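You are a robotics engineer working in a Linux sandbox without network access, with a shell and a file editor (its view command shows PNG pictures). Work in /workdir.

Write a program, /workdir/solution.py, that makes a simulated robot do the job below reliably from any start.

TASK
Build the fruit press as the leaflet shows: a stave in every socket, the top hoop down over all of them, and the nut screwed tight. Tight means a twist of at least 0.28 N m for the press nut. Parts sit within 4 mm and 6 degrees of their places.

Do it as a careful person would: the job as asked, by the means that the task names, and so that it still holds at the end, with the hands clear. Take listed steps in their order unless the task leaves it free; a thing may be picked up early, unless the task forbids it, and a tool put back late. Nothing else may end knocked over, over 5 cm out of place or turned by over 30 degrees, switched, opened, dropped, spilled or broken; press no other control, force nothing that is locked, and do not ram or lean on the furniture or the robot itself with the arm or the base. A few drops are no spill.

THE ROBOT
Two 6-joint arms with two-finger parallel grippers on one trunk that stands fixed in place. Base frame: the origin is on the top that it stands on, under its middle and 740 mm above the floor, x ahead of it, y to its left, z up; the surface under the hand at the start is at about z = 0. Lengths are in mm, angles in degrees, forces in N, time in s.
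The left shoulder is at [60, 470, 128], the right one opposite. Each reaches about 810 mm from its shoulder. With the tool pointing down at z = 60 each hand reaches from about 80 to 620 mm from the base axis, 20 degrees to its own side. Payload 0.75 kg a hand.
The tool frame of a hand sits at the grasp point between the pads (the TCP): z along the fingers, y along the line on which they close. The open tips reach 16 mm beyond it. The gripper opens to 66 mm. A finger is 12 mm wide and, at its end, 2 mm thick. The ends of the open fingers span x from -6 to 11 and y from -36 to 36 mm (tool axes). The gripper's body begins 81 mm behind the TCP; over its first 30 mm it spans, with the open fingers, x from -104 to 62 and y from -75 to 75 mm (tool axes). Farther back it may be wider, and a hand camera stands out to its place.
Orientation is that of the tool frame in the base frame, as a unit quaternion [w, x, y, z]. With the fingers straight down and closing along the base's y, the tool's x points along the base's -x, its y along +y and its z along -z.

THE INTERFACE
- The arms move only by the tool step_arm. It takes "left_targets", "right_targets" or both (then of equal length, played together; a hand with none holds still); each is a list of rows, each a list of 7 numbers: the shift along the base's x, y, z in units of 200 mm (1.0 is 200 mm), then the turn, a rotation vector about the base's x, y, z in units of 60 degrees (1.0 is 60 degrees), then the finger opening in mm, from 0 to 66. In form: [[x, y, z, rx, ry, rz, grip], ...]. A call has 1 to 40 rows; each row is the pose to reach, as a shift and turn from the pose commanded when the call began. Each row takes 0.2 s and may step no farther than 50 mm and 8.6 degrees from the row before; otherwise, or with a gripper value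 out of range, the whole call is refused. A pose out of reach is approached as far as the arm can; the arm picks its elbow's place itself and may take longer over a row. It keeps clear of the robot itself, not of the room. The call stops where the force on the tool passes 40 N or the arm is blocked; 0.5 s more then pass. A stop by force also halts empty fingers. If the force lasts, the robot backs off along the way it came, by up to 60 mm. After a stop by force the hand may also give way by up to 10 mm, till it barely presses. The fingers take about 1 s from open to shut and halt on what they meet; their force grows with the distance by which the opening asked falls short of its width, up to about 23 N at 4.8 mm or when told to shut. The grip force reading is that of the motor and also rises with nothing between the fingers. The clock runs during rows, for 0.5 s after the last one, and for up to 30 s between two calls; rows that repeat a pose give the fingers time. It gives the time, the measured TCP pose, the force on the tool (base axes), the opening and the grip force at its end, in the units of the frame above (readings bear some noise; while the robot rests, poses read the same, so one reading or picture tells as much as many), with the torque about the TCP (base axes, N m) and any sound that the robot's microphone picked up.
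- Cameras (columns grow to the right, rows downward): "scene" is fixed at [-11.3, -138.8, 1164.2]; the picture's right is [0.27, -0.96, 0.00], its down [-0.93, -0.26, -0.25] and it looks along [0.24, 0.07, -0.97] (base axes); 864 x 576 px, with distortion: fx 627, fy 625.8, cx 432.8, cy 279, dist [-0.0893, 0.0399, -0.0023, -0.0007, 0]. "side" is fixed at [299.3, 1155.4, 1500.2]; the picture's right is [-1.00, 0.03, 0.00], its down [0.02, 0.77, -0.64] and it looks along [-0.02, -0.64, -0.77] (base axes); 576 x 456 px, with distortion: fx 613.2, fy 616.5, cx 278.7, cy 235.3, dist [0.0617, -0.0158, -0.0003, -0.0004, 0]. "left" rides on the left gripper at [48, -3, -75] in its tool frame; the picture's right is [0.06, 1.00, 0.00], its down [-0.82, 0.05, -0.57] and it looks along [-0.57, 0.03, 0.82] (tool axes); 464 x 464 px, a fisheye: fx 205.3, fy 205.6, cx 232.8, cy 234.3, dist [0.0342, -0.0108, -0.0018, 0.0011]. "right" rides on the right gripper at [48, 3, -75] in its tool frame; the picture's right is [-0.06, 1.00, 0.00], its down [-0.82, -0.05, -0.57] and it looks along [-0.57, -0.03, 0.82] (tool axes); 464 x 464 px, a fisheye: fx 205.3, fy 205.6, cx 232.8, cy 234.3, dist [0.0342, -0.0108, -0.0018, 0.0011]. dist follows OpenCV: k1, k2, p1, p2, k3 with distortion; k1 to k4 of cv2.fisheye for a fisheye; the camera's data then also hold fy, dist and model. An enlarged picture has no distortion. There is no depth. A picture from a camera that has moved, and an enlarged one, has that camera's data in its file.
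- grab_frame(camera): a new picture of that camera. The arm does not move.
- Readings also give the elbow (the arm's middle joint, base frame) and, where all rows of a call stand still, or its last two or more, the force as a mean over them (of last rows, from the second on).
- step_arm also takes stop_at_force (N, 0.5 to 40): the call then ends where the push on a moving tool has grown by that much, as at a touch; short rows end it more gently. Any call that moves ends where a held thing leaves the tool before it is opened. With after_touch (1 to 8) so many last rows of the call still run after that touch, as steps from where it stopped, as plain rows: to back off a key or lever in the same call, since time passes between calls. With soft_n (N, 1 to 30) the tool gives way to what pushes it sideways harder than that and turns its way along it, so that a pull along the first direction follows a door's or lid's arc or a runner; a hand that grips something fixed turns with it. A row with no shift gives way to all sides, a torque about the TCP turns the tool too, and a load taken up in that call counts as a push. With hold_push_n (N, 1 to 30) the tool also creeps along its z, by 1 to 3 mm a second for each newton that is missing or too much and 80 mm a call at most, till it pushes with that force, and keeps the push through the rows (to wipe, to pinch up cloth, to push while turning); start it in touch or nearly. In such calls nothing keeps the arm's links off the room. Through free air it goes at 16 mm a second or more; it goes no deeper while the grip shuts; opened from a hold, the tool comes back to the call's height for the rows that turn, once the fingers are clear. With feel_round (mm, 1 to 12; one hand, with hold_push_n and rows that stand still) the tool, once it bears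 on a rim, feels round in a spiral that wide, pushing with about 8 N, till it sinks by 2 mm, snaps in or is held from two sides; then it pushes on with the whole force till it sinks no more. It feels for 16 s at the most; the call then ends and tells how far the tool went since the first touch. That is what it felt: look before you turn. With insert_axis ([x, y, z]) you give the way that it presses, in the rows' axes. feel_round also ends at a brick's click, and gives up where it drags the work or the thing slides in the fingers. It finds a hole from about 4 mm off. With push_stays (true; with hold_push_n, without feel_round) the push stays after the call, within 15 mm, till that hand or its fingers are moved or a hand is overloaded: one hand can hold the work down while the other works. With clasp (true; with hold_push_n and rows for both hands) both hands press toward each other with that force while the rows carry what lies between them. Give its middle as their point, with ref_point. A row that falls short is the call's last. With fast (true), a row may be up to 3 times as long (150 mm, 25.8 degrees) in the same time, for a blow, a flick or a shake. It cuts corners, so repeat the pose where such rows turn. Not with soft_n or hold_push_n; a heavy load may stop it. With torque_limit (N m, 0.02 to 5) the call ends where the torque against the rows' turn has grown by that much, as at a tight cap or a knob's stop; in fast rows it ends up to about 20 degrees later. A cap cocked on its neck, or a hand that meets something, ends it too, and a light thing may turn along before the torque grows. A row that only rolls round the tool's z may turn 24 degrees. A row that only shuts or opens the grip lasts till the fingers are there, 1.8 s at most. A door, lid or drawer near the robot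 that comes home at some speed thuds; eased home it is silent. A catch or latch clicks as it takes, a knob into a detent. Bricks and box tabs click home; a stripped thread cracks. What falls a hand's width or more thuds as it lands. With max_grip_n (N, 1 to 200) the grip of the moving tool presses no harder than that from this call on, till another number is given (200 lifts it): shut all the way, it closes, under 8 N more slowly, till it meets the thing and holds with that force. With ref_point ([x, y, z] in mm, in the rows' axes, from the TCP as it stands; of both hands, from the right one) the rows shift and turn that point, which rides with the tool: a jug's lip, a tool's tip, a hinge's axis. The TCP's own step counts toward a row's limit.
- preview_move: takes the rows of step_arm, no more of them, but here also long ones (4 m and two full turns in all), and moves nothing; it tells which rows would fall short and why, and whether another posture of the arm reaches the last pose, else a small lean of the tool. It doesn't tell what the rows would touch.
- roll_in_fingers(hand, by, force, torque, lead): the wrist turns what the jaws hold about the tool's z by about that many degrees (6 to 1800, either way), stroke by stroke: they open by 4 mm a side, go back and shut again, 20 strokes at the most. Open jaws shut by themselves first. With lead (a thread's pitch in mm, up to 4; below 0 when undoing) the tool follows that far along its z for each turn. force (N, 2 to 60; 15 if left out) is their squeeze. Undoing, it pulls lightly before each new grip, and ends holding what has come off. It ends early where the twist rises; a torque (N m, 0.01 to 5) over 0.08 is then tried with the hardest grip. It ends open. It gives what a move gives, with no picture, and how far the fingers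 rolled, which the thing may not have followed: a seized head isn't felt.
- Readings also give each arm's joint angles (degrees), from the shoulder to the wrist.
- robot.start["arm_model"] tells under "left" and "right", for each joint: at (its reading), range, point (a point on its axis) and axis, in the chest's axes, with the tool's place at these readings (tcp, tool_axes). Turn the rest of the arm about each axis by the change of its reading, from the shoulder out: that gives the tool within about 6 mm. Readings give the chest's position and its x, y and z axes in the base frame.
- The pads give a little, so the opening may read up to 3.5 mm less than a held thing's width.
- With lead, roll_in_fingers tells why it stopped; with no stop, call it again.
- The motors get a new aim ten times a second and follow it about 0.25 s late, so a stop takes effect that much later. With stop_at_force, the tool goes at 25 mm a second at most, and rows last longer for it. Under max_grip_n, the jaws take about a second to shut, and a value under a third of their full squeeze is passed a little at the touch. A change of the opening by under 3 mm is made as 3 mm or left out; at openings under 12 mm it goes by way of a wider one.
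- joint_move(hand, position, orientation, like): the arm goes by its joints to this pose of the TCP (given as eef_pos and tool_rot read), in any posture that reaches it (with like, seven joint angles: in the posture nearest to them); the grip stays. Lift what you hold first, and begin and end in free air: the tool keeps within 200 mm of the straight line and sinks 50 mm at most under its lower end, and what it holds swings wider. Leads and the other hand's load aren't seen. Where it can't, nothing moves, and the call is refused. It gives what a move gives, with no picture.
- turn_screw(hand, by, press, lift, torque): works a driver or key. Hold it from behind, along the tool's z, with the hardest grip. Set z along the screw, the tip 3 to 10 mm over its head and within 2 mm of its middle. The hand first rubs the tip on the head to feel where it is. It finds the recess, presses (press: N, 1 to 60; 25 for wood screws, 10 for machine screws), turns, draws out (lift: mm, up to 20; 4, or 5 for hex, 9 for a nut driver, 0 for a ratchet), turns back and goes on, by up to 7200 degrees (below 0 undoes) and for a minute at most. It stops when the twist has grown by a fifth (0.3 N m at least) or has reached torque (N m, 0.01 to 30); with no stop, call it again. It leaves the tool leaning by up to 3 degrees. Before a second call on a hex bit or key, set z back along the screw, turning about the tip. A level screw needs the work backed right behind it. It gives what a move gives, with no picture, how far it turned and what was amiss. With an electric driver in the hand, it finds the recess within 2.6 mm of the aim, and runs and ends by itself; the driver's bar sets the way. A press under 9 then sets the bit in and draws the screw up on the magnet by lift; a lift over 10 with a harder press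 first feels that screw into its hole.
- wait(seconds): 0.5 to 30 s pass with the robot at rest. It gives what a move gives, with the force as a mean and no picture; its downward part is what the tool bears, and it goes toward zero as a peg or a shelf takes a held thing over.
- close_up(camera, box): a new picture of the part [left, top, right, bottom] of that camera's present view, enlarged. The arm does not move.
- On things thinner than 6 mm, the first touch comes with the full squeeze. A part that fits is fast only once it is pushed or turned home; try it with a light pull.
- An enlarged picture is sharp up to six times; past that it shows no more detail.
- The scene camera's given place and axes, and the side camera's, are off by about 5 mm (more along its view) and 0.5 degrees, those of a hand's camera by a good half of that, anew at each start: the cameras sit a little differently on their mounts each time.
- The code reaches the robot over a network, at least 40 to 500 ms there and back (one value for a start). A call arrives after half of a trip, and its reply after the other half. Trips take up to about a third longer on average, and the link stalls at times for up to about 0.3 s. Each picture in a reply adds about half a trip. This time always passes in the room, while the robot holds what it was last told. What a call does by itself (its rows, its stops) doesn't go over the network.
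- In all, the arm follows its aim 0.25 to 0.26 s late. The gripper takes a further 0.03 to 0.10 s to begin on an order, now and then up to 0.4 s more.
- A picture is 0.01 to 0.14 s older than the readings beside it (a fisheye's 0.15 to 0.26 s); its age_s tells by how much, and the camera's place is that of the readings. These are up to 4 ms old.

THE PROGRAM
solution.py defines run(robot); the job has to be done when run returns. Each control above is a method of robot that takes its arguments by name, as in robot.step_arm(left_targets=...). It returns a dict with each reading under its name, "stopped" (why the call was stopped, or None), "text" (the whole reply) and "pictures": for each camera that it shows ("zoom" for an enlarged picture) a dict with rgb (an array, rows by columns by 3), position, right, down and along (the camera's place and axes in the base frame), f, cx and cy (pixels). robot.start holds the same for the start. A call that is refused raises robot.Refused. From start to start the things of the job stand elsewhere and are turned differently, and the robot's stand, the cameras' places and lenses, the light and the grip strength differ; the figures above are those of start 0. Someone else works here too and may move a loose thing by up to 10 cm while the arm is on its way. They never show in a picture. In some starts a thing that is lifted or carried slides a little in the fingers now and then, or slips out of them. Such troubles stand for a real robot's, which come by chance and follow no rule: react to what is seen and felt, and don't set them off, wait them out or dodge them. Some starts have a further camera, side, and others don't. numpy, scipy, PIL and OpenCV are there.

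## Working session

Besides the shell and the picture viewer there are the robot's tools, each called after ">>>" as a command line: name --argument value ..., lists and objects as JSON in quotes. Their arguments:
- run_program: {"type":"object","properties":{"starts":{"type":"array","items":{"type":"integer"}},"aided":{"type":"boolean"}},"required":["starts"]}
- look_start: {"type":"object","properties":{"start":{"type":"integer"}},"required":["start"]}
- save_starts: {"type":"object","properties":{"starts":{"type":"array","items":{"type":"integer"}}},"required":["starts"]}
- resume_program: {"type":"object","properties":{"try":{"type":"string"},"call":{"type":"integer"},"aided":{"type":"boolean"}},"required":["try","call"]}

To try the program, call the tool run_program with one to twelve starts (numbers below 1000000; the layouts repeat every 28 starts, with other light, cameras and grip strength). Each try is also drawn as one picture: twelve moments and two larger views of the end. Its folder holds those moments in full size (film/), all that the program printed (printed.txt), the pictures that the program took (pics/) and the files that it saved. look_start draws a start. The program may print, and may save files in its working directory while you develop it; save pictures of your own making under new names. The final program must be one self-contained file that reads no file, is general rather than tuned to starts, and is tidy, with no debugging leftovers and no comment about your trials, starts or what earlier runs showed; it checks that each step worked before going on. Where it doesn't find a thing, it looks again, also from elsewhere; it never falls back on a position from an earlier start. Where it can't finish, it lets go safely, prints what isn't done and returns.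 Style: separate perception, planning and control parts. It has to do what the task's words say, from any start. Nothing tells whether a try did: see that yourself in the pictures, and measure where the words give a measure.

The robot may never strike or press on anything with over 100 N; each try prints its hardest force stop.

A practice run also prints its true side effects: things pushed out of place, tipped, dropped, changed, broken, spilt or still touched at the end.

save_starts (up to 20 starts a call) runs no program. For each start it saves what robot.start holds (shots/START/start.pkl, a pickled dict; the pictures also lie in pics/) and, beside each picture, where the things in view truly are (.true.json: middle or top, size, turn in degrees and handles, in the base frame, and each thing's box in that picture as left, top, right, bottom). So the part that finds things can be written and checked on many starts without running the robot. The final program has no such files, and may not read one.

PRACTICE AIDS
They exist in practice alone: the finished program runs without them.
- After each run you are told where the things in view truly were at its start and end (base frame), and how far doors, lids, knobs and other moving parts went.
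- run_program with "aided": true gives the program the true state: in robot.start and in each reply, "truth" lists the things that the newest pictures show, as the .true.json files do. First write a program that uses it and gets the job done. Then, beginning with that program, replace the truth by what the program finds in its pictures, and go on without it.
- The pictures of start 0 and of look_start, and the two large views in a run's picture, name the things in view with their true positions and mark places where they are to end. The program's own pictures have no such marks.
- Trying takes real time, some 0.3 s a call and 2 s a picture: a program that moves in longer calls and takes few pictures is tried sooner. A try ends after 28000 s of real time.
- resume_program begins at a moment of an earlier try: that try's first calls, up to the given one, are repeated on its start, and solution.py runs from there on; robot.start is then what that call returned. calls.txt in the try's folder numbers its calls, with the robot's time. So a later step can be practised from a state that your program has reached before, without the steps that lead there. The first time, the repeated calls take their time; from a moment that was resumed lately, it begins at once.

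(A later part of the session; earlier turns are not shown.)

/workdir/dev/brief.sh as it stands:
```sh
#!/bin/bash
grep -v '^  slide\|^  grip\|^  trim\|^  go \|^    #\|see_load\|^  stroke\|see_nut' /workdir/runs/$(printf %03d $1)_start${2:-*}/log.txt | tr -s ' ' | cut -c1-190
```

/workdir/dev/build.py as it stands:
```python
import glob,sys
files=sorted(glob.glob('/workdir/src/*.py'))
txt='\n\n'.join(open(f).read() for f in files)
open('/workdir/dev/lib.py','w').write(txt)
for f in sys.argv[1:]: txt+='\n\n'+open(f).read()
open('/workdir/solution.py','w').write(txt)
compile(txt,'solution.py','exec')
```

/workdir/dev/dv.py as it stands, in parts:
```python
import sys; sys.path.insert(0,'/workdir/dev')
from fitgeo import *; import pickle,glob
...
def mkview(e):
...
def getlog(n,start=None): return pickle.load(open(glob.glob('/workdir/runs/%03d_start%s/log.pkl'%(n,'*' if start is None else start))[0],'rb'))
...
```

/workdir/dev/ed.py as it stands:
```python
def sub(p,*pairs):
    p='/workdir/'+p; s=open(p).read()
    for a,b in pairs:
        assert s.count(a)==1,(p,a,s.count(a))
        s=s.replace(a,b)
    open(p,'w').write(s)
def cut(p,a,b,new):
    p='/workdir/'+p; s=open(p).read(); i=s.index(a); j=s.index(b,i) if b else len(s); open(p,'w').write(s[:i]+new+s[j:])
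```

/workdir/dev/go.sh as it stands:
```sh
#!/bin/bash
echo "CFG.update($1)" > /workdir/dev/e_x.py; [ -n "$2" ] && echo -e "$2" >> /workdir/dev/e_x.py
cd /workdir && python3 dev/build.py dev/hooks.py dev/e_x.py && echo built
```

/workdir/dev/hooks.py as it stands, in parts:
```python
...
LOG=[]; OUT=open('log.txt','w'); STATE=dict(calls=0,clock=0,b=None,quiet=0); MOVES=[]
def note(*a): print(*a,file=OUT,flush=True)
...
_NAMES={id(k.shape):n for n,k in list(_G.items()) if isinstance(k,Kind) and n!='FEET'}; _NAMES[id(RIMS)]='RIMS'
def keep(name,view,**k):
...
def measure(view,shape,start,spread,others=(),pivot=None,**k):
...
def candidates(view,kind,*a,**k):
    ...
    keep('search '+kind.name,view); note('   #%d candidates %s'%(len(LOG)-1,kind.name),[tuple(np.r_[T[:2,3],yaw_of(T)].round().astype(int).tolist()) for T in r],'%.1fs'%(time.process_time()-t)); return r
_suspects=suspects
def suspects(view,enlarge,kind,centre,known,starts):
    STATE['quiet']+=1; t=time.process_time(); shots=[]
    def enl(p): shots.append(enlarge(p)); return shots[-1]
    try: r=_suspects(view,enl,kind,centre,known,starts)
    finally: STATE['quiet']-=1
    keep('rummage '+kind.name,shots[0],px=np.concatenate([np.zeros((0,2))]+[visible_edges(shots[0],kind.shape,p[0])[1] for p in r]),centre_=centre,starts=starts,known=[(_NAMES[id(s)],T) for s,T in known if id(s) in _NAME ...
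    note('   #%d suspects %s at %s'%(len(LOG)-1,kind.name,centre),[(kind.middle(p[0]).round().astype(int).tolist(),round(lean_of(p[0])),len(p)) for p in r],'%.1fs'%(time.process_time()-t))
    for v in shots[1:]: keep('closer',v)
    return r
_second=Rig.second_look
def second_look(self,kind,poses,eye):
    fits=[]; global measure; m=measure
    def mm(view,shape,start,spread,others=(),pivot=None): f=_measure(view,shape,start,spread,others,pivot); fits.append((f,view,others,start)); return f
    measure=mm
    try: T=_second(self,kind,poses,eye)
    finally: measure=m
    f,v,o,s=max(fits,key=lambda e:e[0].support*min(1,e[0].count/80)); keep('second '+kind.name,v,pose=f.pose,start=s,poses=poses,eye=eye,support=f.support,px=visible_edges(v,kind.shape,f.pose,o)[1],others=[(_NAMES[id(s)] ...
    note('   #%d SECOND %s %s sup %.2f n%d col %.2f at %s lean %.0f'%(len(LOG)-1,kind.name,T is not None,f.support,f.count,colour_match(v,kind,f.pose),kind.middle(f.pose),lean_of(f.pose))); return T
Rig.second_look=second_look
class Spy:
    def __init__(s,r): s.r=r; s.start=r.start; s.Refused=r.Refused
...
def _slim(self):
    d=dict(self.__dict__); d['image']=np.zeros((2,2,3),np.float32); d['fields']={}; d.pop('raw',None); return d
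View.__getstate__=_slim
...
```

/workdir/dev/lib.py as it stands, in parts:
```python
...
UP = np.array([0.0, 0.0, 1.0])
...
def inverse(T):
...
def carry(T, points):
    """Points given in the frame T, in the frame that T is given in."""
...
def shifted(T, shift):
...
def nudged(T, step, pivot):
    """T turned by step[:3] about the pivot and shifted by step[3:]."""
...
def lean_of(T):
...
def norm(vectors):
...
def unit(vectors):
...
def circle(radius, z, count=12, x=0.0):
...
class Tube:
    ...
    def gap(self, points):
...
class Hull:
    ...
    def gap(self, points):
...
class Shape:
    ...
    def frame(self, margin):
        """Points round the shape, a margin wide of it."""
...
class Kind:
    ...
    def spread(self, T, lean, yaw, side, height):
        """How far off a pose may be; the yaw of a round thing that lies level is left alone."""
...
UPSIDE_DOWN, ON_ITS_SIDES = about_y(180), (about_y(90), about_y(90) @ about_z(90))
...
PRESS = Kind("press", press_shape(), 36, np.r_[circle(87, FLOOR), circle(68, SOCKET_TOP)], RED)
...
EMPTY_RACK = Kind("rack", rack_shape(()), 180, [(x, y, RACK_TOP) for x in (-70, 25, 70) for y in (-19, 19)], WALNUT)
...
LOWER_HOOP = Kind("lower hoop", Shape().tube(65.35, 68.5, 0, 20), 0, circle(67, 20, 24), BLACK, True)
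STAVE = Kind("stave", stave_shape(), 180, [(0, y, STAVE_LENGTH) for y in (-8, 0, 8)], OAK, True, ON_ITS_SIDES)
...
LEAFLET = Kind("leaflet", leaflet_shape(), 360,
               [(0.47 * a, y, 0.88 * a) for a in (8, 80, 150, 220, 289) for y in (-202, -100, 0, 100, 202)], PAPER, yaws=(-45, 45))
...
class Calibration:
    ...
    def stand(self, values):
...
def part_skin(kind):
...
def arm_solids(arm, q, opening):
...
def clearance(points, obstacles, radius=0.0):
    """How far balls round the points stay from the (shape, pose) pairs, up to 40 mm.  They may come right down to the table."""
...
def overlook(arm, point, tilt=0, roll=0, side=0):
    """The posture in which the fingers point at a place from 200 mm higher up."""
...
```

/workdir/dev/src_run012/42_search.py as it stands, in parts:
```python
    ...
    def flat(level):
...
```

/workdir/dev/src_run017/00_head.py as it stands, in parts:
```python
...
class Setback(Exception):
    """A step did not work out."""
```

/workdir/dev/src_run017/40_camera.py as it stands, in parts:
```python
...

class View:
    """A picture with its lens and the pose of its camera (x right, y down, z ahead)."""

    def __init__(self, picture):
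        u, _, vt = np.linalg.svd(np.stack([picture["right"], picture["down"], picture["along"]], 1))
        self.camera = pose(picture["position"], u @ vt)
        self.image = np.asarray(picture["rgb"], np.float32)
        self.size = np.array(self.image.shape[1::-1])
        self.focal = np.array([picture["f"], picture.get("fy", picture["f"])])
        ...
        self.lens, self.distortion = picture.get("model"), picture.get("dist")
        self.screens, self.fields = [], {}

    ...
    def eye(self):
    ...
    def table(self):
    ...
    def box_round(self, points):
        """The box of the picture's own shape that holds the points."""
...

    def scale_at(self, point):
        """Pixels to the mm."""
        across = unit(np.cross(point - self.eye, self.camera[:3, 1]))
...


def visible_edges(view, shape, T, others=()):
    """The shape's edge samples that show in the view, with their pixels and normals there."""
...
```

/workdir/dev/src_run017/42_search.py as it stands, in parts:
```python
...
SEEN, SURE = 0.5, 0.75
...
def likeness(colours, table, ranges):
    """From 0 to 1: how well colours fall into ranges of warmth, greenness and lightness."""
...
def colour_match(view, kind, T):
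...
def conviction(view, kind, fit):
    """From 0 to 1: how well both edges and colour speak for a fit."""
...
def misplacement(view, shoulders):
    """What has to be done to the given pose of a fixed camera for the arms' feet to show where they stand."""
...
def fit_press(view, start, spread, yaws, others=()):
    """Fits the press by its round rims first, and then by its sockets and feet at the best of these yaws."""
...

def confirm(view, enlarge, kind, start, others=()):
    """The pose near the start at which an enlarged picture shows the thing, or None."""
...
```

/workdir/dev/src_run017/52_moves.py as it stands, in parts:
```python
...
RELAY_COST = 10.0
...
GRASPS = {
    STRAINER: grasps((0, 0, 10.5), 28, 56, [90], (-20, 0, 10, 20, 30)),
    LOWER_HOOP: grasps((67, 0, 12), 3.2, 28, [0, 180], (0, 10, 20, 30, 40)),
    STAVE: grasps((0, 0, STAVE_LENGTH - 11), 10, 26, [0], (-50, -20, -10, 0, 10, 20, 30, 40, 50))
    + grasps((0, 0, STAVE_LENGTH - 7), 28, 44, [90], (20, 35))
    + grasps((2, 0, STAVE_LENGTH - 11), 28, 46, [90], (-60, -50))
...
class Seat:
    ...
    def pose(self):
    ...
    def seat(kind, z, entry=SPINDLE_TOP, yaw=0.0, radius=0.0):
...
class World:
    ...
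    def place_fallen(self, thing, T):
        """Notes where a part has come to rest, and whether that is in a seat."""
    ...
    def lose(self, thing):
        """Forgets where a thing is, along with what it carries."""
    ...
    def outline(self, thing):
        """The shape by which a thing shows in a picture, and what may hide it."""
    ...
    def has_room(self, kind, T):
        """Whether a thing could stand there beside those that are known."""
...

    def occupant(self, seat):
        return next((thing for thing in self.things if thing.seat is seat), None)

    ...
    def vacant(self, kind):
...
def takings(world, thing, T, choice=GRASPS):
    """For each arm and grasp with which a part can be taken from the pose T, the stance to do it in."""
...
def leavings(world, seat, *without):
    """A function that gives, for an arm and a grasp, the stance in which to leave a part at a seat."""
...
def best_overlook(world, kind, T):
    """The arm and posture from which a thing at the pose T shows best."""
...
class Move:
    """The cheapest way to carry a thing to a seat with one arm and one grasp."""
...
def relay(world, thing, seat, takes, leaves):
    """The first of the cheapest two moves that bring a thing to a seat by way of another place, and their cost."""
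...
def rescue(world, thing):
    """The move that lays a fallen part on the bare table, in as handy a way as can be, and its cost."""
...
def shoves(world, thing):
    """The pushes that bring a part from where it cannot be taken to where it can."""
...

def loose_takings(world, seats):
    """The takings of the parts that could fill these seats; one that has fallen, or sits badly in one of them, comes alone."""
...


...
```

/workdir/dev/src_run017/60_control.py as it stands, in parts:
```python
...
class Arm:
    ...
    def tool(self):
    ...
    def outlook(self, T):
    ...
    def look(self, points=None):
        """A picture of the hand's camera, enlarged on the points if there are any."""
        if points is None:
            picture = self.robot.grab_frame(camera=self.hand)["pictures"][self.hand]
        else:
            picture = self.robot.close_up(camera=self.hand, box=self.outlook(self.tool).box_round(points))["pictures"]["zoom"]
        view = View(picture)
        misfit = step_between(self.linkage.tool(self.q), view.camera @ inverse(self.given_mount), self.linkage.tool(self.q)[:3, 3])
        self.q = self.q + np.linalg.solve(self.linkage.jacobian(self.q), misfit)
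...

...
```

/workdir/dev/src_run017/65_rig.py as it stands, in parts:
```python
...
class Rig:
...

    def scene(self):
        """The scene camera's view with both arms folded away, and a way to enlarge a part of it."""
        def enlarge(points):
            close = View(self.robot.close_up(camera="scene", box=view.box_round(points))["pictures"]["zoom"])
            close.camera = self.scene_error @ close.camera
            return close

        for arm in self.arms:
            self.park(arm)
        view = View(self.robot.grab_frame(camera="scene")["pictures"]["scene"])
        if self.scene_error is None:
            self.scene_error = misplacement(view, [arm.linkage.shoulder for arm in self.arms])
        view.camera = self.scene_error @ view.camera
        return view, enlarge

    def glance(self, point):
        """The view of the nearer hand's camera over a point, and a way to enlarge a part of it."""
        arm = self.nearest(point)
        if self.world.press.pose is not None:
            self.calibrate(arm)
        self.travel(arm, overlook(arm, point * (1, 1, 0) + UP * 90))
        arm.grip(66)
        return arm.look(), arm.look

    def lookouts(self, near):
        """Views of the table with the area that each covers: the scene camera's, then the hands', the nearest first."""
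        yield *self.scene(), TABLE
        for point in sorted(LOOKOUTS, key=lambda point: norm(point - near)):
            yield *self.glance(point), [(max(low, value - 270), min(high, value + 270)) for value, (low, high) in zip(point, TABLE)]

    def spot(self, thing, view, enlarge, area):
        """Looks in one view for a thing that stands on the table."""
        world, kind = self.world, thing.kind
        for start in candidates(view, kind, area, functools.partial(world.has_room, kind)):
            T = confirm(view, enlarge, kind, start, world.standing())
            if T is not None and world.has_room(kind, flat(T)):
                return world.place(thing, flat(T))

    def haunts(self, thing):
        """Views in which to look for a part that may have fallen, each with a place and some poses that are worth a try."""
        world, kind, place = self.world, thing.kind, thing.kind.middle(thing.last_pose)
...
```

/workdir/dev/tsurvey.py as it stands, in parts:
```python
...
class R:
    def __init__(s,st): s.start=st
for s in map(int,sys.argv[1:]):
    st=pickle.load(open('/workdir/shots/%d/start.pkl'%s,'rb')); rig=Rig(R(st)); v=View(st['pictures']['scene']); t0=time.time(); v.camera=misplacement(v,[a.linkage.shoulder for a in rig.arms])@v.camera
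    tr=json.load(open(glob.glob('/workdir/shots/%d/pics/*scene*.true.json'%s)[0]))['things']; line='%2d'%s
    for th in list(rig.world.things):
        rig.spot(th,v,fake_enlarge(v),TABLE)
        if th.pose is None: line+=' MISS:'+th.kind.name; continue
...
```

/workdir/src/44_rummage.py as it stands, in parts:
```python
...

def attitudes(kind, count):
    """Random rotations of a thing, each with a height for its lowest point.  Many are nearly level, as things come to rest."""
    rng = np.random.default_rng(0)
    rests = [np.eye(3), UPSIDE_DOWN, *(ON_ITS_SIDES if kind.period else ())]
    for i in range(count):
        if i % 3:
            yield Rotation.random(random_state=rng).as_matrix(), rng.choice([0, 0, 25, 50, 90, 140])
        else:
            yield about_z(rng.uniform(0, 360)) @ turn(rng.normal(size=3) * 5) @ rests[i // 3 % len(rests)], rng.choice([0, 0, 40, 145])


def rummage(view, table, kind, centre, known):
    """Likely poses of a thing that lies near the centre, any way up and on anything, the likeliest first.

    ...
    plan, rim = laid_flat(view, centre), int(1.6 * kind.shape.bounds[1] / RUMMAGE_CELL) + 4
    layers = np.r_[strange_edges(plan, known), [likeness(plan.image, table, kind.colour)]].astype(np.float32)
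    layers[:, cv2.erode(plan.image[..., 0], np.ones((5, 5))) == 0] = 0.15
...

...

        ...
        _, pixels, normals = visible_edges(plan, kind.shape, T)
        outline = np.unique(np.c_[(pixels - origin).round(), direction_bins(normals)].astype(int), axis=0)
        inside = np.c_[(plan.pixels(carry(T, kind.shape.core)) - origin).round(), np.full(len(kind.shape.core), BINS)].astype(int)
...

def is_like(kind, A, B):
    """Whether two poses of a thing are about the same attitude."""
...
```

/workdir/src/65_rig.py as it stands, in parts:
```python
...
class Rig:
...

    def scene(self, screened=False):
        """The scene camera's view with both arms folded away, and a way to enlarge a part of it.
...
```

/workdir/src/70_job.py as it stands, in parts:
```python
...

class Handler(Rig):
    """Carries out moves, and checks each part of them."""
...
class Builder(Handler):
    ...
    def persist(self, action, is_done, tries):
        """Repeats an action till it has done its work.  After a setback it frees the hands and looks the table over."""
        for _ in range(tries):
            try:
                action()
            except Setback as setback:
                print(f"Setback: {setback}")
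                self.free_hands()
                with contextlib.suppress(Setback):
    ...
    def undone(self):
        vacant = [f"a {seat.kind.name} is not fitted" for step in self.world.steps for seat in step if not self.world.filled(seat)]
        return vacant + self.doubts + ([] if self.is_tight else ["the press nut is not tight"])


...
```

```bash
cd /workdir; cat > /tmp/ed3.py <<'EOF'
import sys; sys.path.insert(0,'/workdir/dev')
from ed import *
sub('src/00_head.py',('''    """A step did not work out."""
''','''    """A step did not work out."""


class Impasse(Setback):
    """There is nothing to be tried as things stand."""
'''))
sub('src/40_camera.py',
('''    """A picture with its lens and the pose of its camera (x right, y down, z ahead)."""

    def __init__(self, picture):
''','''    """A picture with its lens and the pose of its camera (x right, y down, z ahead).

    zoom, if given, takes a box of the picture and gives an enlarged picture of it.
    """

    def __init__(self, picture, zoom=None):
'''),
('''        self.camera = pose(picture["position"], u @ vt)
''','''        self.camera = self.given = pose(picture["position"], u @ vt)
'''),
('self.screens, self.fields = [], {}','self.zoom, self.screens, self.fields = zoom, [], {}'),
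('''    def scale_at(self, point):
''','''    def closer(self, points):
        """A new view, enlarged on the points."""
        close = View(self.zoom(self.box_round(points)))
        close.camera, close.screens, close.table = self.camera @ inverse(self.given) @ close.given, self.screens, self.table
        return close

    def scale_at(self, point):
'''),
('''class View:
''','''def camera_view(robot, camera):
    """A new picture of a camera."""
    return View(robot.grab_frame(camera=camera)["pictures"][camera],
                lambda box: robot.close_up(camera=camera, box=box)["pictures"]["zoom"])


class View:
'''))
cut('src/42_search.py','def confirm(',None,'''def confirm(view, kind, start, others=(), side=2.3):
    """The pose near the start at which an enlarged picture shows the thing, or None."""
    close = view.closer(carry(start, kind.shape.frame(10)))
    if kind is PRESS:
        fit = fit_press(close, start, kind.spread(start, 0.6, 2, 2, 6), np.arange(-90, 90, 1.5))
    else:
        fit = measure(close, kind.shape, start, kind.spread(start, 0.6, 2, side, 6), others)
    return fit.pose if fit.count > 40 and fit.support > 0.55 and conviction(close, kind, fit) > 0.35 else None
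''')
sub('src/44_rummage.py',
('''def attitudes(kind, count):
''','''def rests(kind):
    return [np.eye(3), UPSIDE_DOWN, *(ON_ITS_SIDES if kind.period else ())]


def settled(kind, T, eye):
    """The pose flat on the table that looks most like T from the eye."""
    ups = [R[2] * sign for R in rests(kind) for sign in (1, -1)]
    up = max((T[:3, :3] @ up for up in ups), key=lambda up: up[2])
    middle = kind.middle(T)
    T = nudged(T, np.r_[unit(np.cross(up, UP)) * np.degrees(np.arccos(min(up[2], 1))), 0, 0, 0], middle)
    return shifted(T, (middle - eye) * carry(T, kind.shape.corners)[:, 2].min() / (eye - middle)[2])


def attitudes(kind, count):
'''),
('''    rests = [np.eye(3), UPSIDE_DOWN, *(ON_ITS_SIDES if kind.period else ())]
    for i in range(count):
''','''    for i, R in zip(range(count), itertools.cycle(rests(kind))):
'''),
('rests[i // 3 % len(rests)], rng','R, rng'),
('def rummage(view, table, kind, centre, known):','def rummage(view, kind, centre, known):'),
('likeness(plan.image, table, kind.colour)','likeness(plan.image, view.table, kind.colour)'),
)
cut('src/44_rummage.py','def is_like(',None,'''def distinct(kind, poses, count):
    """The first poses that differ in attitude."""
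    def is_like(A, B):
        x, _, z = np.diag(A[:3, :3].T @ B[:3, :3])
        return (abs(z) if len(kind.flips) > 1 else z) > 0.97 and (abs(x) > 0.93 or not kind.period)

    kept = []
    for T in poses:
        if len(kept) < count and not any(is_like(T, U) for U in kept):
            kept.append(T)
    return kept


def scored(view, kind, poses, depth, known):
    """(score, pose) pairs, the best first, for the fits from some poses and from those on the table that look like them."""
    level = distinct(kind, [settled(kind, T, view.eye) for T in poses], 4)
    fits = [(1.0, measure(view, kind.shape, T, kind.spread(T, 1, 4, 4, 3), known, kind.middle(T))) for T in level]
    fits += [(0.95, measure(view, kind.shape, T, (4, 4, 4, 4, 4, depth), known, kind.middle(T))) for T in poses]
    return sorted(((odds * fit.support * colour_match(view, kind, fit.pose) ** 0.25 * min(1, fit.count / 100), fit.pose)
                   for odds, fit in fits), key=lambda pair: -pair[0])


def suspects(view, kind, centre, known, starts=()):
    """For each place near the centre where a thing may lie, its (score, pose) pairs; the best place first."""
    centre, places = centre * (1, 1, 0), []
    for T in [*starts, *rummage(view.closer(centre + circle(1.2 * RUMMAGE_REACH, 0)), kind, centre, known)[:300]]:
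        ray = unit(kind.middle(T) - view.eye)
        poses = next((poses for way, poses in places if norm(way - ray) * norm(centre - view.eye) < 23), None)
        if poses is None:
            places.append((ray, [T]))
        else:
            poses.append(T)
    findings = []
    for _, poses in places[:len(starts) + 4]:
        poses = distinct(kind, poses, 10)
        close = view.closer(np.concatenate([carry(T, kind.shape.frame(15)) for T in poses[:4]]))
        findings.append(scored(close, kind, poses, 10, known))
    return sorted((pairs for pairs in findings if pairs[0][0] > 0.35), key=lambda pairs: -pairs[0][0])
''')
sub('src/52_moves.py',
('''    def occupant(self, seat):
''','''    def could_lie(self, kind, T):
        """Whether a fallen part could be at this pose: borne by something, and not sunk into it."""
        points, core, obstacles = carry(T, part_skin(kind)), carry(T, kind.shape.core), self.obstacles()
        gaps = np.min([shape.gap(carry(inverse(U), core)) for shape, U in obstacles], axis=0)
        return -12 < points[:, 2].min() and min(points[:, 2].min(), clearance(points, obstacles)) < 12 and np.median(gaps) > -1.5

    def occupant(self, seat):
'''))
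cut('src/52_moves.py','def loose_takings(',None,'''def loose(world, seats):
    """The parts that could fill these seats, by groups: what sits badly in one of them or has fallen goes first."""
    things = [thing for thing in world.known() if thing.kind is seats[0].kind and not thing.fitted]
    misfits = [thing for thing in things if thing.seat in seats]
    groups = [[thing] for thing in things if thing.is_astray] + [[thing for thing in things if not thing.is_astray]]
    return [misfits] if misfits else [group for group in groups if group]


def direct_move(world, seat, takes, leaves):
    return min((Move(world, thing, seat, takes[thing], leaves) for thing in takes), key=lambda move: move.cost)


def hardest(world, seats):
    """The seat to fill next: the hardest, while there is most choice of parts and of places to hand them over."""
    takes = {thing: takings(world, thing, thing.pose) for group in loose(world, seats) for thing in group if len(seats) > 1}
    return max(seats, key=lambda seat: direct_move(world, seat, takes, leavings(world, seat)).cost) if takes else seats[0]


def moves_toward(world, seat, things):
    """Moves that bring one of the things to the seat or else make that possible, each with its cost in all."""
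    takes, leaves = {thing: takings(world, thing, thing.pose) for thing in things}, leavings(world, seat)
    move = direct_move(world, seat, takes, leaves)
    options = [(move, move.cost)]
    if move.cost > RELAY_COST:
        thing = min(takes, key=lambda thing: min([np.inf] + [take.cost + way[1].cost for way, take in takes[thing].items()]))
        if takes[thing]:
            options.append(relay(world, thing, seat, takes[thing], leaves))
        if thing.is_astray and min(cost for _, cost in options) > 2.5 * RELAY_COST:
            options.append(rescue(world, thing))
    return options


def next_move(world, seat):
    """What to do next toward filling the seat.  A part is shoved only if none can be taken."""
    groups = loose(world, [seat])
    unseated = [thing for group in groups for thing in group if not thing.seat]
    for options in itertools.chain((moves_toward(world, seat, group) for group in groups),
                                   ([(shove, shove.cost) for shove in shoves(world, thing)] for thing in unseated)):
        move, cost = min(options, key=lambda option: option[1], default=(None, np.inf))
        if cost < np.inf:
            return move
    raise Impasse(f"no arm can bring a {seat.kind.name} to its place" if groups else f"no {seat.kind.name} is to be seen")
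''')
sub('src/60_control.py',
('''        if points is None:
            picture = self.robot.grab_frame(camera=self.hand)["pictures"][self.hand]
        else:
            picture = self.robot.close_up(camera=self.hand, box=self.outlook(self.tool).box_round(points))["pictures"]["zoom"]
        view = View(picture)
''','''        if points is None:
            view = camera_view(self.robot, self.hand)
        else:
            view = View(self.robot.close_up(camera=self.hand, box=self.outlook(self.tool).box_round(points))["pictures"]["zoom"])
'''))
cut('src/65_rig.py','    def scene(self',None,'''    def scene(self):
        """The scene camera's view with both arms folded away."""
        for arm in self.arms:
            self.park(arm)
        view = camera_view(self.robot, "scene")
        if self.scene_error is None:
            self.scene_error = misplacement(view, [arm.linkage.shoulder for arm in self.arms])
        view.camera = self.scene_error @ view.camera
        return view

    def view_from(self, arm, q, point):
        """The view of a hand's camera in a posture, lined up with the press or rack that is near the point."""
        self.travel(arm, q)
        arm.grip(66)
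        view = arm.look()
        bases = [thing for thing in self.world.known() if thing.kind in (PRESS, EMPTY_RACK)]
        for base in sorted(bases, key=lambda base: norm(base.pose[:3, 3] - point))[:1]:
            shape, others = self.world.outline(base)
            fit = measure(view, shape, base.pose, (0.7, 0.7, 1, 4, 4, 3), others, base.kind.middle(base.pose))
            if fit.support > SEEN and norm(base.pose[:3, 3] - point) < 250:
                view.camera = base.pose @ inverse(fit.pose) @ view.camera
        return view

    def glance(self, point):
        """The view of the nearer hand's camera over a point."""
        arm = self.nearest(point)
        if self.world.press.pose is not None:
            self.calibrate(arm)
        return self.view_from(arm, overlook(arm, point * (1, 1, 0) + UP * 90), point)


class Finder(Rig):
    """Keeps track of where the things are."""

    def lookouts(self, near):
        """Views of the table with the area that each covers: the scene camera's, then the hands', the nearest first."""
        yield self.scene(), TABLE
        for point in sorted(LOOKOUTS, key=lambda point: norm(point - near)):
            with contextlib.suppress(Setback):
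                yield self.glance(point), [(max(low, value - 270), min(high, value + 270)) for value, (low, high) in zip(point, TABLE)]

    def spot(self, thing, view, area):
        """Looks in one view for a thing that stands on the table."""
        world, kind = self.world, thing.kind
        for start in candidates(view, kind, area, functools.partial(world.has_room, kind)):
            T = confirm(view, kind, start, world.standing())
            if T is not None and world.has_room(kind, flat(T)):
                return world.place(thing, flat(T))

    def screened(self, view):
        """The view without the robot and the leaflet, whose outlines and drawings could pass for parts."""
        arms = [arm for arm in self.arms if norm(arm.tool[:3, 3] - view.eye) > 150]
        view.screens += self.world.fixed + [solid for arm in arms for solid in arm_solids(arm, arm.q, arm.width)]
        view.screens += [(LEAFLET.shape, thing.pose) for thing in self.world.known() if thing.kind is LEAFLET]
        return view

    def haunts(self, thing):
        """Views in which to look for a part that may have fallen, each with a place and some poses that are worth a try."""
        world, kind, place = self.world, thing.kind, thing.kind.middle(thing.last_pose)
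        seats = [seat.pose for seat in world.vacant(kind) if norm((seat.pose - thing.last_pose)[:2, 3]) < 30]
        yield self.scene(), place, seats[:2] + [thing.last_pose]
        for T in candidates(self.screened(self.scene()), kind, TABLE, functools.partial(world.has_room, kind))[:2]:
            if norm((T[:3, 3] - place)[:2]) > 0.7 * RUMMAGE_REACH:
                yield self.scene(), T[:3, 3], [T]
        with contextlib.suppress(Setback):
            yield self.glance(place), place, seats[:2]
        for point in sorted(LOOKOUTS, key=lambda point: norm(point - place)):
            yield self.scene(), point, []
            with contextlib.suppress(Setback):
                yield self.glance(point), point, []

    def second_look(self, kind, pairs, eye):
        """Looks from close by at a part for which a view from the eye gave (score, pose) pairs.  Gives the best such pair."""
        def best(pairs):
            return max((pair for pair in pairs if self.world.could_lie(kind, pair[1])), key=lambda pair: pair[0], default=(0, None))

        poses = distinct(kind, [T for score, T in pairs if score > pairs[0][0] - 0.25], 4)
        middle, known = kind.middle(poses[0]), self.world.standing()
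        view = self.screened(self.view_from(*best_overlook(self.world, kind, poses[0]), middle))
        starts = [shifted(T, unit(middle - eye) * depth) for T in poses for depth in (0, 14, -14, 28, -28)]
        found = best(scored(view.closer(carry(poses[0], kind.shape.frame(30))), kind, starts, 5, known))
        return found if found[0] > SURE else best([found, *itertools.chain(*suspects(view, kind, middle, known))])

    def trace(self, thing):
        """Looks for a part that may lie any way up, first round its last place.  The longer it takes, the less proof is asked."""
        score, T = 0, None
        for count, (view, centre, starts) in enumerate(self.haunts(thing)):
            for pairs in suspects(self.screened(view), thing.kind, centre, self.world.standing(), starts)[:3]:
                if score <= SURE:
                    with contextlib.suppress(Setback):
                        score, T = max((score, T), self.second_look(thing.kind, pairs, view.eye), key=lambda pair: pair[0])
            if score > max(SEEN, SURE - 0.05 * count):
                return self.world.place_fallen(thing, T)

    def find(self, things):
        """Looks for things from one lookout after another till all are found."""
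        for thing in things:
            if thing.handled:
                self.trace(thing)
        standing = [thing for thing in things if not thing.handled]
        places = [thing.last_pose[:3, 3] for thing in standing if thing.last_pose is not None]
        for view, area in self.lookouts(places[0] if places else np.zeros(3)) if standing else ():
            for thing in standing:
                if thing.pose is None:
                    self.spot(thing, view, area)
            if all(thing.pose is not None for thing in standing):
                return
        for thing in standing:
            if thing.pose is None and thing.last_pose is not None and thing.kind in GRASPS:
                self.trace(thing)

    def review(self):
        """Checks that the racks and the loose parts are still where they were, and looks for the parts that aren't."""
        world, view = self.world, self.scene()
        for rack in [thing for thing in world.known() if thing.kind is EMPTY_RACK]:
            T = confirm(view, EMPTY_RACK, rack.pose, world.standing(rack), 5)
            world.place(rack, rack.pose if T is None else flat(T))
        parts = [thing for thing in world.known() if thing.kind in GRASPS and not thing.seat]
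        gone = [part for part in parts if confirm(view, part.kind, part.pose, world.standing(part)) is None]
        for part in gone:
            world.lose(part)
        self.find(gone)
''')
sub('src/70_job.py',('class Handler(Rig):','class Handler(Finder):'),
('''        for _ in range(tries):
            try:
                action()
            except Setback as setback:
                print(f"Setback: {setback}")
''','''        while tries > 0:
            tries -= 1
            try:
                action()
            except Setback as setback:
                print(f"Setback: {setback}")
                tries -= 4 * isinstance(setback, Impasse)
'''))
cut('dev/hooks.py','_suspects=suspects','class Spy:','''_suspects=suspects
def _kn(known): return [(_NAMES[id(s)],T) for s,T in known if id(s) in _NAMES]
_scored=scored
def scored(view,kind,poses,depth,known):
    STATE['quiet']+=1
    try: r=_scored(view,kind,poses,depth,known)
    finally: STATE['quiet']-=1
    keep('scored '+kind.name,view,pose=r[0][1],support=r[0][0],px=visible_edges(view,kind.shape,r[0][1],known)[1],poses=poses,known=_kn(known),table=view.table)
    note('    #%d scored'%(len(LOG)-1),[(round(s,2),kind.middle(T).round().astype(int).tolist(),round(lean_of(T))) for s,T in r[:3]]); return r
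_rummage=rummage
def rummage(view,kind,centre,known):
    r=_rummage(view,kind,centre,known); keep('rummage '+kind.name,view,px=visible_edges(view,kind.shape,r[0])[1],centre_=centre,known=_kn(known),table=view.table); return r
def suspects(view,kind,centre,known,starts=()):
    t=time.process_time(); n=len(LOG); r=_suspects(view,kind,centre,known,starts)
    note('   #%d suspects %s at %s'%(n,kind.name,centre),[(round(float(p[0][0]),2),kind.middle(p[0][1]).round().astype(int).tolist(),round(lean_of(p[0][1]))) for p in r],'%.1fs'%(time.process_time()-t)); return r
_second=Finder.second_look
def second_look(self,kind,pairs,eye):
    s,T=_second(self,kind,pairs,eye); note('   #%d SECOND %s %.2f'%(len(LOG)-1,kind.name,s),'' if T is None else 'at %s lean %.0f'%(kind.middle(T),lean_of(T))); return s,T
Finder.second_look=second_look
''')
sub('dev/hooks.py',("d['fields']={}; d.pop","d['fields']={}; d['zoom']=None; d.pop"))
sub('dev/tsurvey.py',("        rig.spot(th,v,fake_enlarge(v),TABLE)","        v.closer=fake_enlarge(v); rig.spot(th,v,TABLE)"),("        return v\n","        v.table=view.table; v.screens=view.screens; return v\n"))
sub('dev/tsurvey.py',("rig=Rig(R(st))","rig=Finder(R(st))"),("for s in map(int,sys.argv[1:]):","for s in map(int,sys.argv[1:] if __name__=='__main__' else []):"))
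EOF
python3 /tmp/ed3.py && python3 dev/build.py dev/hooks.py && cat > dev/trum.py <<'EOF'
from dv import *; from tsurvey import fake_enlarge; import time
L=getlog(19)
for i,e in enumerate(L):
    if not e['name'].startswith(('rummage','second')) or i>189 or (len(sys.argv)>1 and i%2!=int(sys.argv[1])): continue
    v=mkview(e); v.table=e['table']; v.closer=fake_enlarge(v); k=STAVE if 'stave' in e['name'] else LOWER_HOOP
    known=[(getattr(lib,n).shape,T) for n,T in e.get('known',e.get('others'))]; t=time.time()
    r=suspects(v,k,e['centre_'] if 'centre_' in e else k.middle(e['poses'][0]),known,e.get('starts',[]))
    print(i,e['name'],[(round(float(p[0][0]),2),k.middle(p[0][1]).round().astype(int).tolist(),round(lean_of(p[0][1]))) for p in r],'%.0fs'%(time.time()-t),flush=True)
EOF
cd dev; for i in 0 1; do OMP_NUM_THREADS=1 timeout 550 python3 trum.py $i > /tmp/f$i.txt 2>&1 & done; wait; cat /tmp/f0.txt /tmp/f1.txt | sort -n
```

```text
                        ~~~~~~~^^^^^^^^^^^^^^^^^^^^^^^^^^^^^^^^^^^^^^^^^^^^^^^^^^^^^^^^^^^^^^^^^^^^^^^^^^^
             ~~~~~~~~^^^^^^^^^^^^^^^^^^^^^^
           ~~~~~~~~~~~~~~~~~~~~~~~~~~~~~~~~~~~~~~~~~~~~~~~~~~~~~~~~~~~~~~~~~~~~~~~~~~~~~~~~~~~~~~~~~~~~~^~~~~~~~~~~~
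    for T in [*starts, *rummage(view.closer(centre + circle(1.2 * RUMMAGE_REACH, 0)), kind, centre, known)[:300]]:
    r=suspects(v,k,e['centre_'] if 'centre_' in e else k.middle(e['poses'][0]),known,e.get('starts',[]))
    return sum(layers[layer, y:y + rows, x:x + columns] for (x, y), layer in zip(corners, cells[:, 2])) / len(cells)
    scores = gathered(thinned(outline, 48)) * np.sqrt(gathered(thinned(inside, 12))) * len(outline) ** 0.15
  File "/workdir/dev/lib.py", line 1053, in gathered
  File "/workdir/dev/lib.py", line 1063, in rummage
  File "/workdir/dev/lib.py", line 1096, in suspects
  File "/workdir/dev/trum.py", line 7, in <module>
Traceback (most recent call last):
ZeroDivisionError: division by zero
9 rummage lower hoop [(0.87, [484, 354, 9], 180)] 5s
29 rummage stave [(0.91, [487, 253, 54], 4), (0.36, [358, 137, 79], 23), (0.35, [440, 263, 45], 95)] 13s
55 rummage stave [(0.78, [178, 255, 8], 91), (0.48, [140, 213, 75], 148)] 14s
61 second stave [(0.86, [183, 260, 9], 90), (0.35, [166, 332, 196], 9)] 15s
91 second stave [(0.93, [333, 160, 64], 180), (0.38, [297, 167, 52], 116), (0.38, [360, 166, 113], 150)] 14s
109 second stave [(0.91, [400, 189, 43], 90), (0.56, [395, 164, 53], 139), (0.36, [442, 186, 42], 96), (0.36, [391, 157, 48], 176)] 11s
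159 rummage stave [(0.81, [307, 259, 92], 179), (0.67, [393, 265, 55], 1), (0.63, [464, 141, 56], 180), (0.38, [353, 246, 84], 44)] 10s
165 second stave [(0.87, [315, 265, 89], 1)] 12s
189 second stave [(0.89, [451, 206, 17], 90), (0.89, [452, 206, 17], 90)] 10s
```

```bash
cd /workdir; python3 - <<'EOF'
import sys; sys.path.insert(0,'/workdir/dev')
from ed import *
sub('src/44_rummage.py',('''        outline = np.unique(''','''        if height > 0.6 * plan.eye[2] or len(pixels) < 12:
            continue
        outline = np.unique('''))
EOF
python3 dev/build.py dev/hooks.py; cd dev; sed -i 's/i%2!=int(sys.argv\[1\])/(i%2 or (i<110)!=int(sys.argv[1]))/' trum.py; for i in 0 1; do OMP_NUM_THREADS=1 timeout 550 python3 trum.py $i > /tmp/f$i.txt 2>&1 & done; wait; cat /tmp/f0.txt /tmp/f1.txt | sort -n
```

```text
12 second lower hoop [(0.94, [487, 359, 13], 180)] 4s
36 second stave [(0.88, [488, 254, 62], 176)] 10s
84 rummage stave [(0.89, [374, 151, 58], 0), (0.78, [331, 159, 55], 1), (0.41, [380, 136, 106], 150), (0.39, [347, 266, 42], 91), (0.39, [381, 115, 177], 113)] 15s
102 rummage stave [(0.91, [420, 147, 55], 179), (0.5, [357, 154, 26], 113), (0.4, [366, 145, 98], 43)] 16s
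118 rummage stave [(0.91, [420, 146, 56], 0), (0.54, [399, 183, 42], 119), (0.43, [343, 116, 195], 150), (0.41, [349, 134, 93], 37)] 12s
124 second stave [(0.6, [399, 192, 50], 90), (0.38, [373, 234, 100], 35), (0.37, [400, 204, 58], 135)] 15s
182 rummage stave [(0.89, [448, 202, 12], 90), (0.46, [384, 165, 150], 159), (0.41, [466, 164, 54], 162)] 14s
188 second stave [(0.98, [452, 205, 17], 91), (0.47, [426, 210, 30], 19), (0.45, [440, 257, 55], 10), (0.39, [465, 205, 53], 4)] 13s
```

```bash
cd /workdir; python3 - <<'EOF'
import sys; sys.path.insert(0,'/workdir/dev')
from ed import *
cut('src/52_moves.py','    def could_lie(','    def occupant(','''    def could_lie(self, kind, T):
        """Whether a fallen part could be at this pose: borne by something, not sunk into it, and not a known part seen anew."""
        points, core, obstacles = carry(T, part_skin(kind)), carry(T, kind.shape.core), self.obstacles()
        gaps = np.min([shape.gap(carry(inverse(U), core)) - 3.5 * (shape is kind.shape) for shape, U in obstacles], axis=0)
        return -12 < points[:, 2].min() and min(points[:, 2].min(), clearance(points, obstacles)) < 12 and np.median(gaps) > -1.5

''')
EOF
dev/go.sh "p=1,seed=1,restore='019_start22/state_572.pkl'"
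```

```text
built
```

>>> resume_program --try "019_start22" --call 572

```text
start 22: the program ran to its end; ended at 1538 s after 225 calls; force stops 0; side effects: none; picture: runs/020_start22/film.png
truly, at the start (base frame, mm): strainer disc middle [286.0, -195.0, 8.0], turned 33.0 degrees; lower hoop middle [475.0, 504.0, 10.0], turned -88.0 degrees; top hoop middle [368.0, -395.0, 10.0], turned -142.0 degrees; oak stave middle [285.0, 161.0, 61.0], turned -7.0 degrees; oak stave middle [330.0, 156.0, 61.0], turned -7.0 degrees; oak stave middle [374.0, 151.0, 61.0], turned -7.0 degrees; oak stave middle [419.0, 145.0, 61.0], turned -7.0 degrees; oak stave middle [464.0, 140.0, 61.0], turned -7.0 degrees; oak stave middle [302.0, 276.0, 61.0], turned -8.0 degrees; oak stave middle [347.0, 269.0, 61.0], turned -8.0 degrees; oak stave middle [391.0, 263.0, 61.0], turned -8.0 degrees; oak stave middle [436.0, 257.0, 61.0], turned -8.0 degrees; oak stave middle [480.0, 250.0, 61.0], turned -8.0 degrees; press plate middle [101.0, -97.0, 13.0], turned 171.0 degrees; press block middle [436.0, 32.0, 20.0], turned 90.0 degrees; press block middle [96.0, -324.0, 20.0], turned 66.0 degrees
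truly, at the end (base frame, mm): strainer disc middle [310.0, 30.0, 48.0], turned -3.0 degrees; lower hoop middle [311.0, 29.0, 72.0], turned -155.0 degrees; top hoop middle [368.0, -395.0, 10.0], turned -142.0 degrees; oak stave middle [328.0, -25.0, 95.0], turned -72.0 degrees; oak stave middle [357.0, 64.0, 95.0], turned 36.0 degrees; oak stave middle [370.0, 30.0, 95.0], turned 0.0 degrees; oak stave middle [137.0, 120.0, 14.0], turned 10.0 degrees; oak stave middle [464.0, 140.0, 61.0], turned -7.0 degrees; oak stave middle [328.0, 85.0, 95.0], turned 72.0 degrees; oak stave middle [347.0, 269.0, 61.0], turned -8.0 degrees; oak stave middle [391.0, 263.0, 61.0], turned -8.0 degrees; oak stave middle [435.0, 257.0, 61.0], turned -8.0 degrees; oak stave middle [357.0, -4.0, 95.0], turned -35.0 degrees; press plate middle [101.0, -97.0, 13.0], turned 171.0 degrees; press block middle [436.0, 32.0, 20.0], turned 90.0 degrees; press block middle [96.0, -324.0, 20.0], turned 66.0 degrees
Stopped the stave could not be fitted
['a stave is not fitted', 'a stave is not fitted', 'a stave is not fitted', 'a stave is not fitted', 'a stave is not fitted', 'a top hoop is not fitted', 'a press plate is not fitted', 'a press block is not fitted', 'a press block is not fitted', 'a washer is not fitted', 'a press nut is not fitted', 'the press nut is not tight']
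```

```bash
cd /workdir; dev/brief.sh 20 | head -50; sed -n '14,45p' runs/020_start22/log.txt | cut -c1-170
```

```text
CHECKPOINT call 572
 #0 suspects stave at [394.8 103.2 286.1] [(0.9, [448, 202, 13], 90), (0.46, [386, 164, 152], 159)] 16.2s
 #7 SECOND stave 0.98 at [454.2 205.5 18.5] lean 90
MOVE stave left grasp 167 cost 6.6 drop 0 RELAY from [400. 214.8 18.3] to [-228.1 87.8 14. ] (0.5s)
CHECKPOINT call 597
MOVE stave left grasp 111 cost 3.8 drop 0 RELAY from [129.2 175.8 15.6] to [-228.1 87.8 14. ] (0.8s)
CHECKPOINT call 612
MOVE stave left grasp 111 cost 3.8 drop 0 RELAY from [130.1 174. 16.4] to [-228.1 87.8 14. ] (1.2s)
CHECKPOINT call 630
MOVE stave left grasp 111 cost 3.8 drop 0 RELAY from [129.7 173.3 16.5] to [-228.1 87.8 14. ] (1.2s)
CHECKPOINT call 645
MOVE stave left grasp 111 cost 3.8 drop 0 RELAY from [130.4 173.8 16.6] to [-228.1 87.8 14. ] (1.3s)
CHECKPOINT call 659
MOVE stave left grasp 111 cost 3.8 drop 0 RELAY from [130. 174.4 16.4] to [-228.1 87.8 14. ] (1.1s)
CHECKPOINT call 673
MOVE stave left grasp 111 cost 3.8 drop 0 RELAY from [130.3 174.5 16.3] to [-228.1 87.8 14. ] (0.8s)
CHECKPOINT call 688
MOVE stave left grasp 111 cost 3.8 drop 0 RELAY from [131.2 175. 16.5] to [-228.1 87.8 14. ] (1.1s)
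CHECKPOINT call 703
MOVE stave left grasp 111 cost 3.8 drop 0 RELAY from [130.8 173.7 16.6] to [-228.1 87.8 14. ] (1.5s)
CHECKPOINT call 718
MOVE stave left grasp 111 cost 3.8 drop 0 RELAY from [130.6 174.3 16.5] to [-228.1 87.8 14. ] (0.9s)
CHECKPOINT call 733
MOVE stave left grasp 111 cost 3.8 drop 0 RELAY from [130.4 174. 16.7] to [-228.1 87.8 14. ] (1.1s)
CHECKPOINT call 750
MOVE stave left grasp 111 cost 3.8 drop 0 RELAY from [130.2 174.3 16.3] to [-228.1 87.8 14. ] (1.2s)
CHECKPOINT call 767
MOVE stave left grasp 111 cost 3.8 drop 0 RELAY from [129.1 174. 16.4] to [-228.1 87.8 14. ] (1.2s)
CHECKPOINT call 782
MOVE stave left grasp 111 cost 3.8 drop 0 RELAY from [130. 176.3 16.4] to [-228.1 87.8 14. ] (1.3s)
SETBACK the stave could not be fitted c796 run/resumed/build/fill/fill
END calls 797 clock 1538 cpu 61
  go l [192.5 163.6  87.1] lean 14.0 w65.8 c584 t1158 +1 
  grip l [192.6 163.9  85.3] lean 14.1 w25.9 c585 t1160 +1 
    #8 STAVE 0.95 n184 [-0.   0.2 -0.2 -2.   0.4 -3.9]
  slide l [190.  164.1  44.4] lean 15.5 w25.9 c587 t1162 +1 [-0.2 -0.4 -0.2  1.  -0.   3.1]
  slide l [190.6 163.6  26. ] lean 15.3 w25.9 c588 t1164 +1 [-0.  -0.2 -0.2  0.4  0.4  1.5]
    #9 STAVE 0.97 n184 [-0.1  0.1  0.   0.1 -0.3 -0.3]
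  trim l [190.3 163.9  25. ] lean 15.3 w25.9 c589 t1164 +0 [-0.3 -0.2 -0.2  0.8 -0.   0.1]
  grip l [189.9 164.2  24.8] lean 15.4 w9.1 c590 t1166 +1 
  slide l [ 85.  183.1  44.4] lean 90.4 w9.1 c591 t1168 +1 [-0.2 -0.2 -0.1 -0.3 -0.3  2.1]
    #10 STAVE 0.90 n141 [0.2 0.1 0.5 0.5 0.2 0.2]
  see_load l [ 85.4 182.5  44.8] lean 90.5 w9.1 c592 t1168 +1 [-0.1  0.2  0.1  0.3  0.4 -1.1]
  go l [-182.5  143.    39.7] lean 89.9 w9.1 c593 t1178 +1 
  slide l [-183.8  143.2   15.2] lean 89.9 w9.1 c594 t1180 +1 [ 0.1 -0.1  0.1  1.4 -1.3 -4.3]
  grip l [-166.2   37.7   24.2] lean 14.8 w18.0 c595 t1181 +1 
  slide l [-166.9   37.3   45.8] lean 14.9 w18.0 c596 t1183 +1 [-0.1 -0.1  0.2  0.8  0.5  2.4]
    #11 STAVE 0.92 n174 [ 0.1 -0.  -0.1 -1.2  1.6  1.6]
CHECKPOINT call 597
MOVE stave left grasp 111 cost 3.8 drop 0 RELAY from [129.2 175.8  15.6] to [-228.1   87.8   14. ] (0.8s)
  go l [-173.4   83.7   72.9] lean 15.6 w18.0 c598 t1188 +1 
  grip l [-173.6   83.9   72.8] lean 15.7 w25.9 c599 t1190 +1 
    #12 STAVE 0.92 n178 [-0.1  0.1 -0.   0.1 -0.5  0.8]
  slide l [-173.    82.2   53.8] lean 14.8 w25.9 c601 t1192 +1 [ 0.3 -0.1  0.3 -0.2  0.2 -4.2]
  slide l [-172.7   81.2   29.8] lean 15.0 w25.9 c602 t1194 +1 [ 0.1 -0.1  0.3 -0.5  1.1 -0.2]
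    #13 STAVE 0.97 n183 [-0.1  0.3 -0.  -0.  -0.4 -0.3]
  trim l [-173.    82.5   27. ] lean 15.2 w25.9 c604 t1195 +1 [-0.2  0.1  0.1 -0.2 -0.6  0.3]
  grip l [-172.7   82.7   26.8] lean 15.2 w9.1 c605 t1197 +1 
  slide l [-183.5  144.    46.8] lean 90.2 w9.1 c606 t1199 +1 [-0.2  0.  -0.1  0.3 -1.2  1.4]
    #14 STAVE 0.87 n150 [-0.4 -0.5  0.1  0.1 -0.6  0.9]
  see_load l [-183.5  143.3   47.2] lean 89.7 w9.1 c607 t1199 +1 [-0.7  0.2 -0.3  0.5  0.6 -0.8]
  go l [-182.5  140.3   38.3] lean 90.0 w9.1 c608 t1204 +1 
  slide l [-182.7  141.3   15.7] lean 89.6 w9.1 c609 t1206 +1 [ 0.5 -0.1  0.2  0.3  0.6 -5.1]
  grip l [-173.    81.8   24. ] lean 15.5 w18.0 c610 t1207 +1 
```

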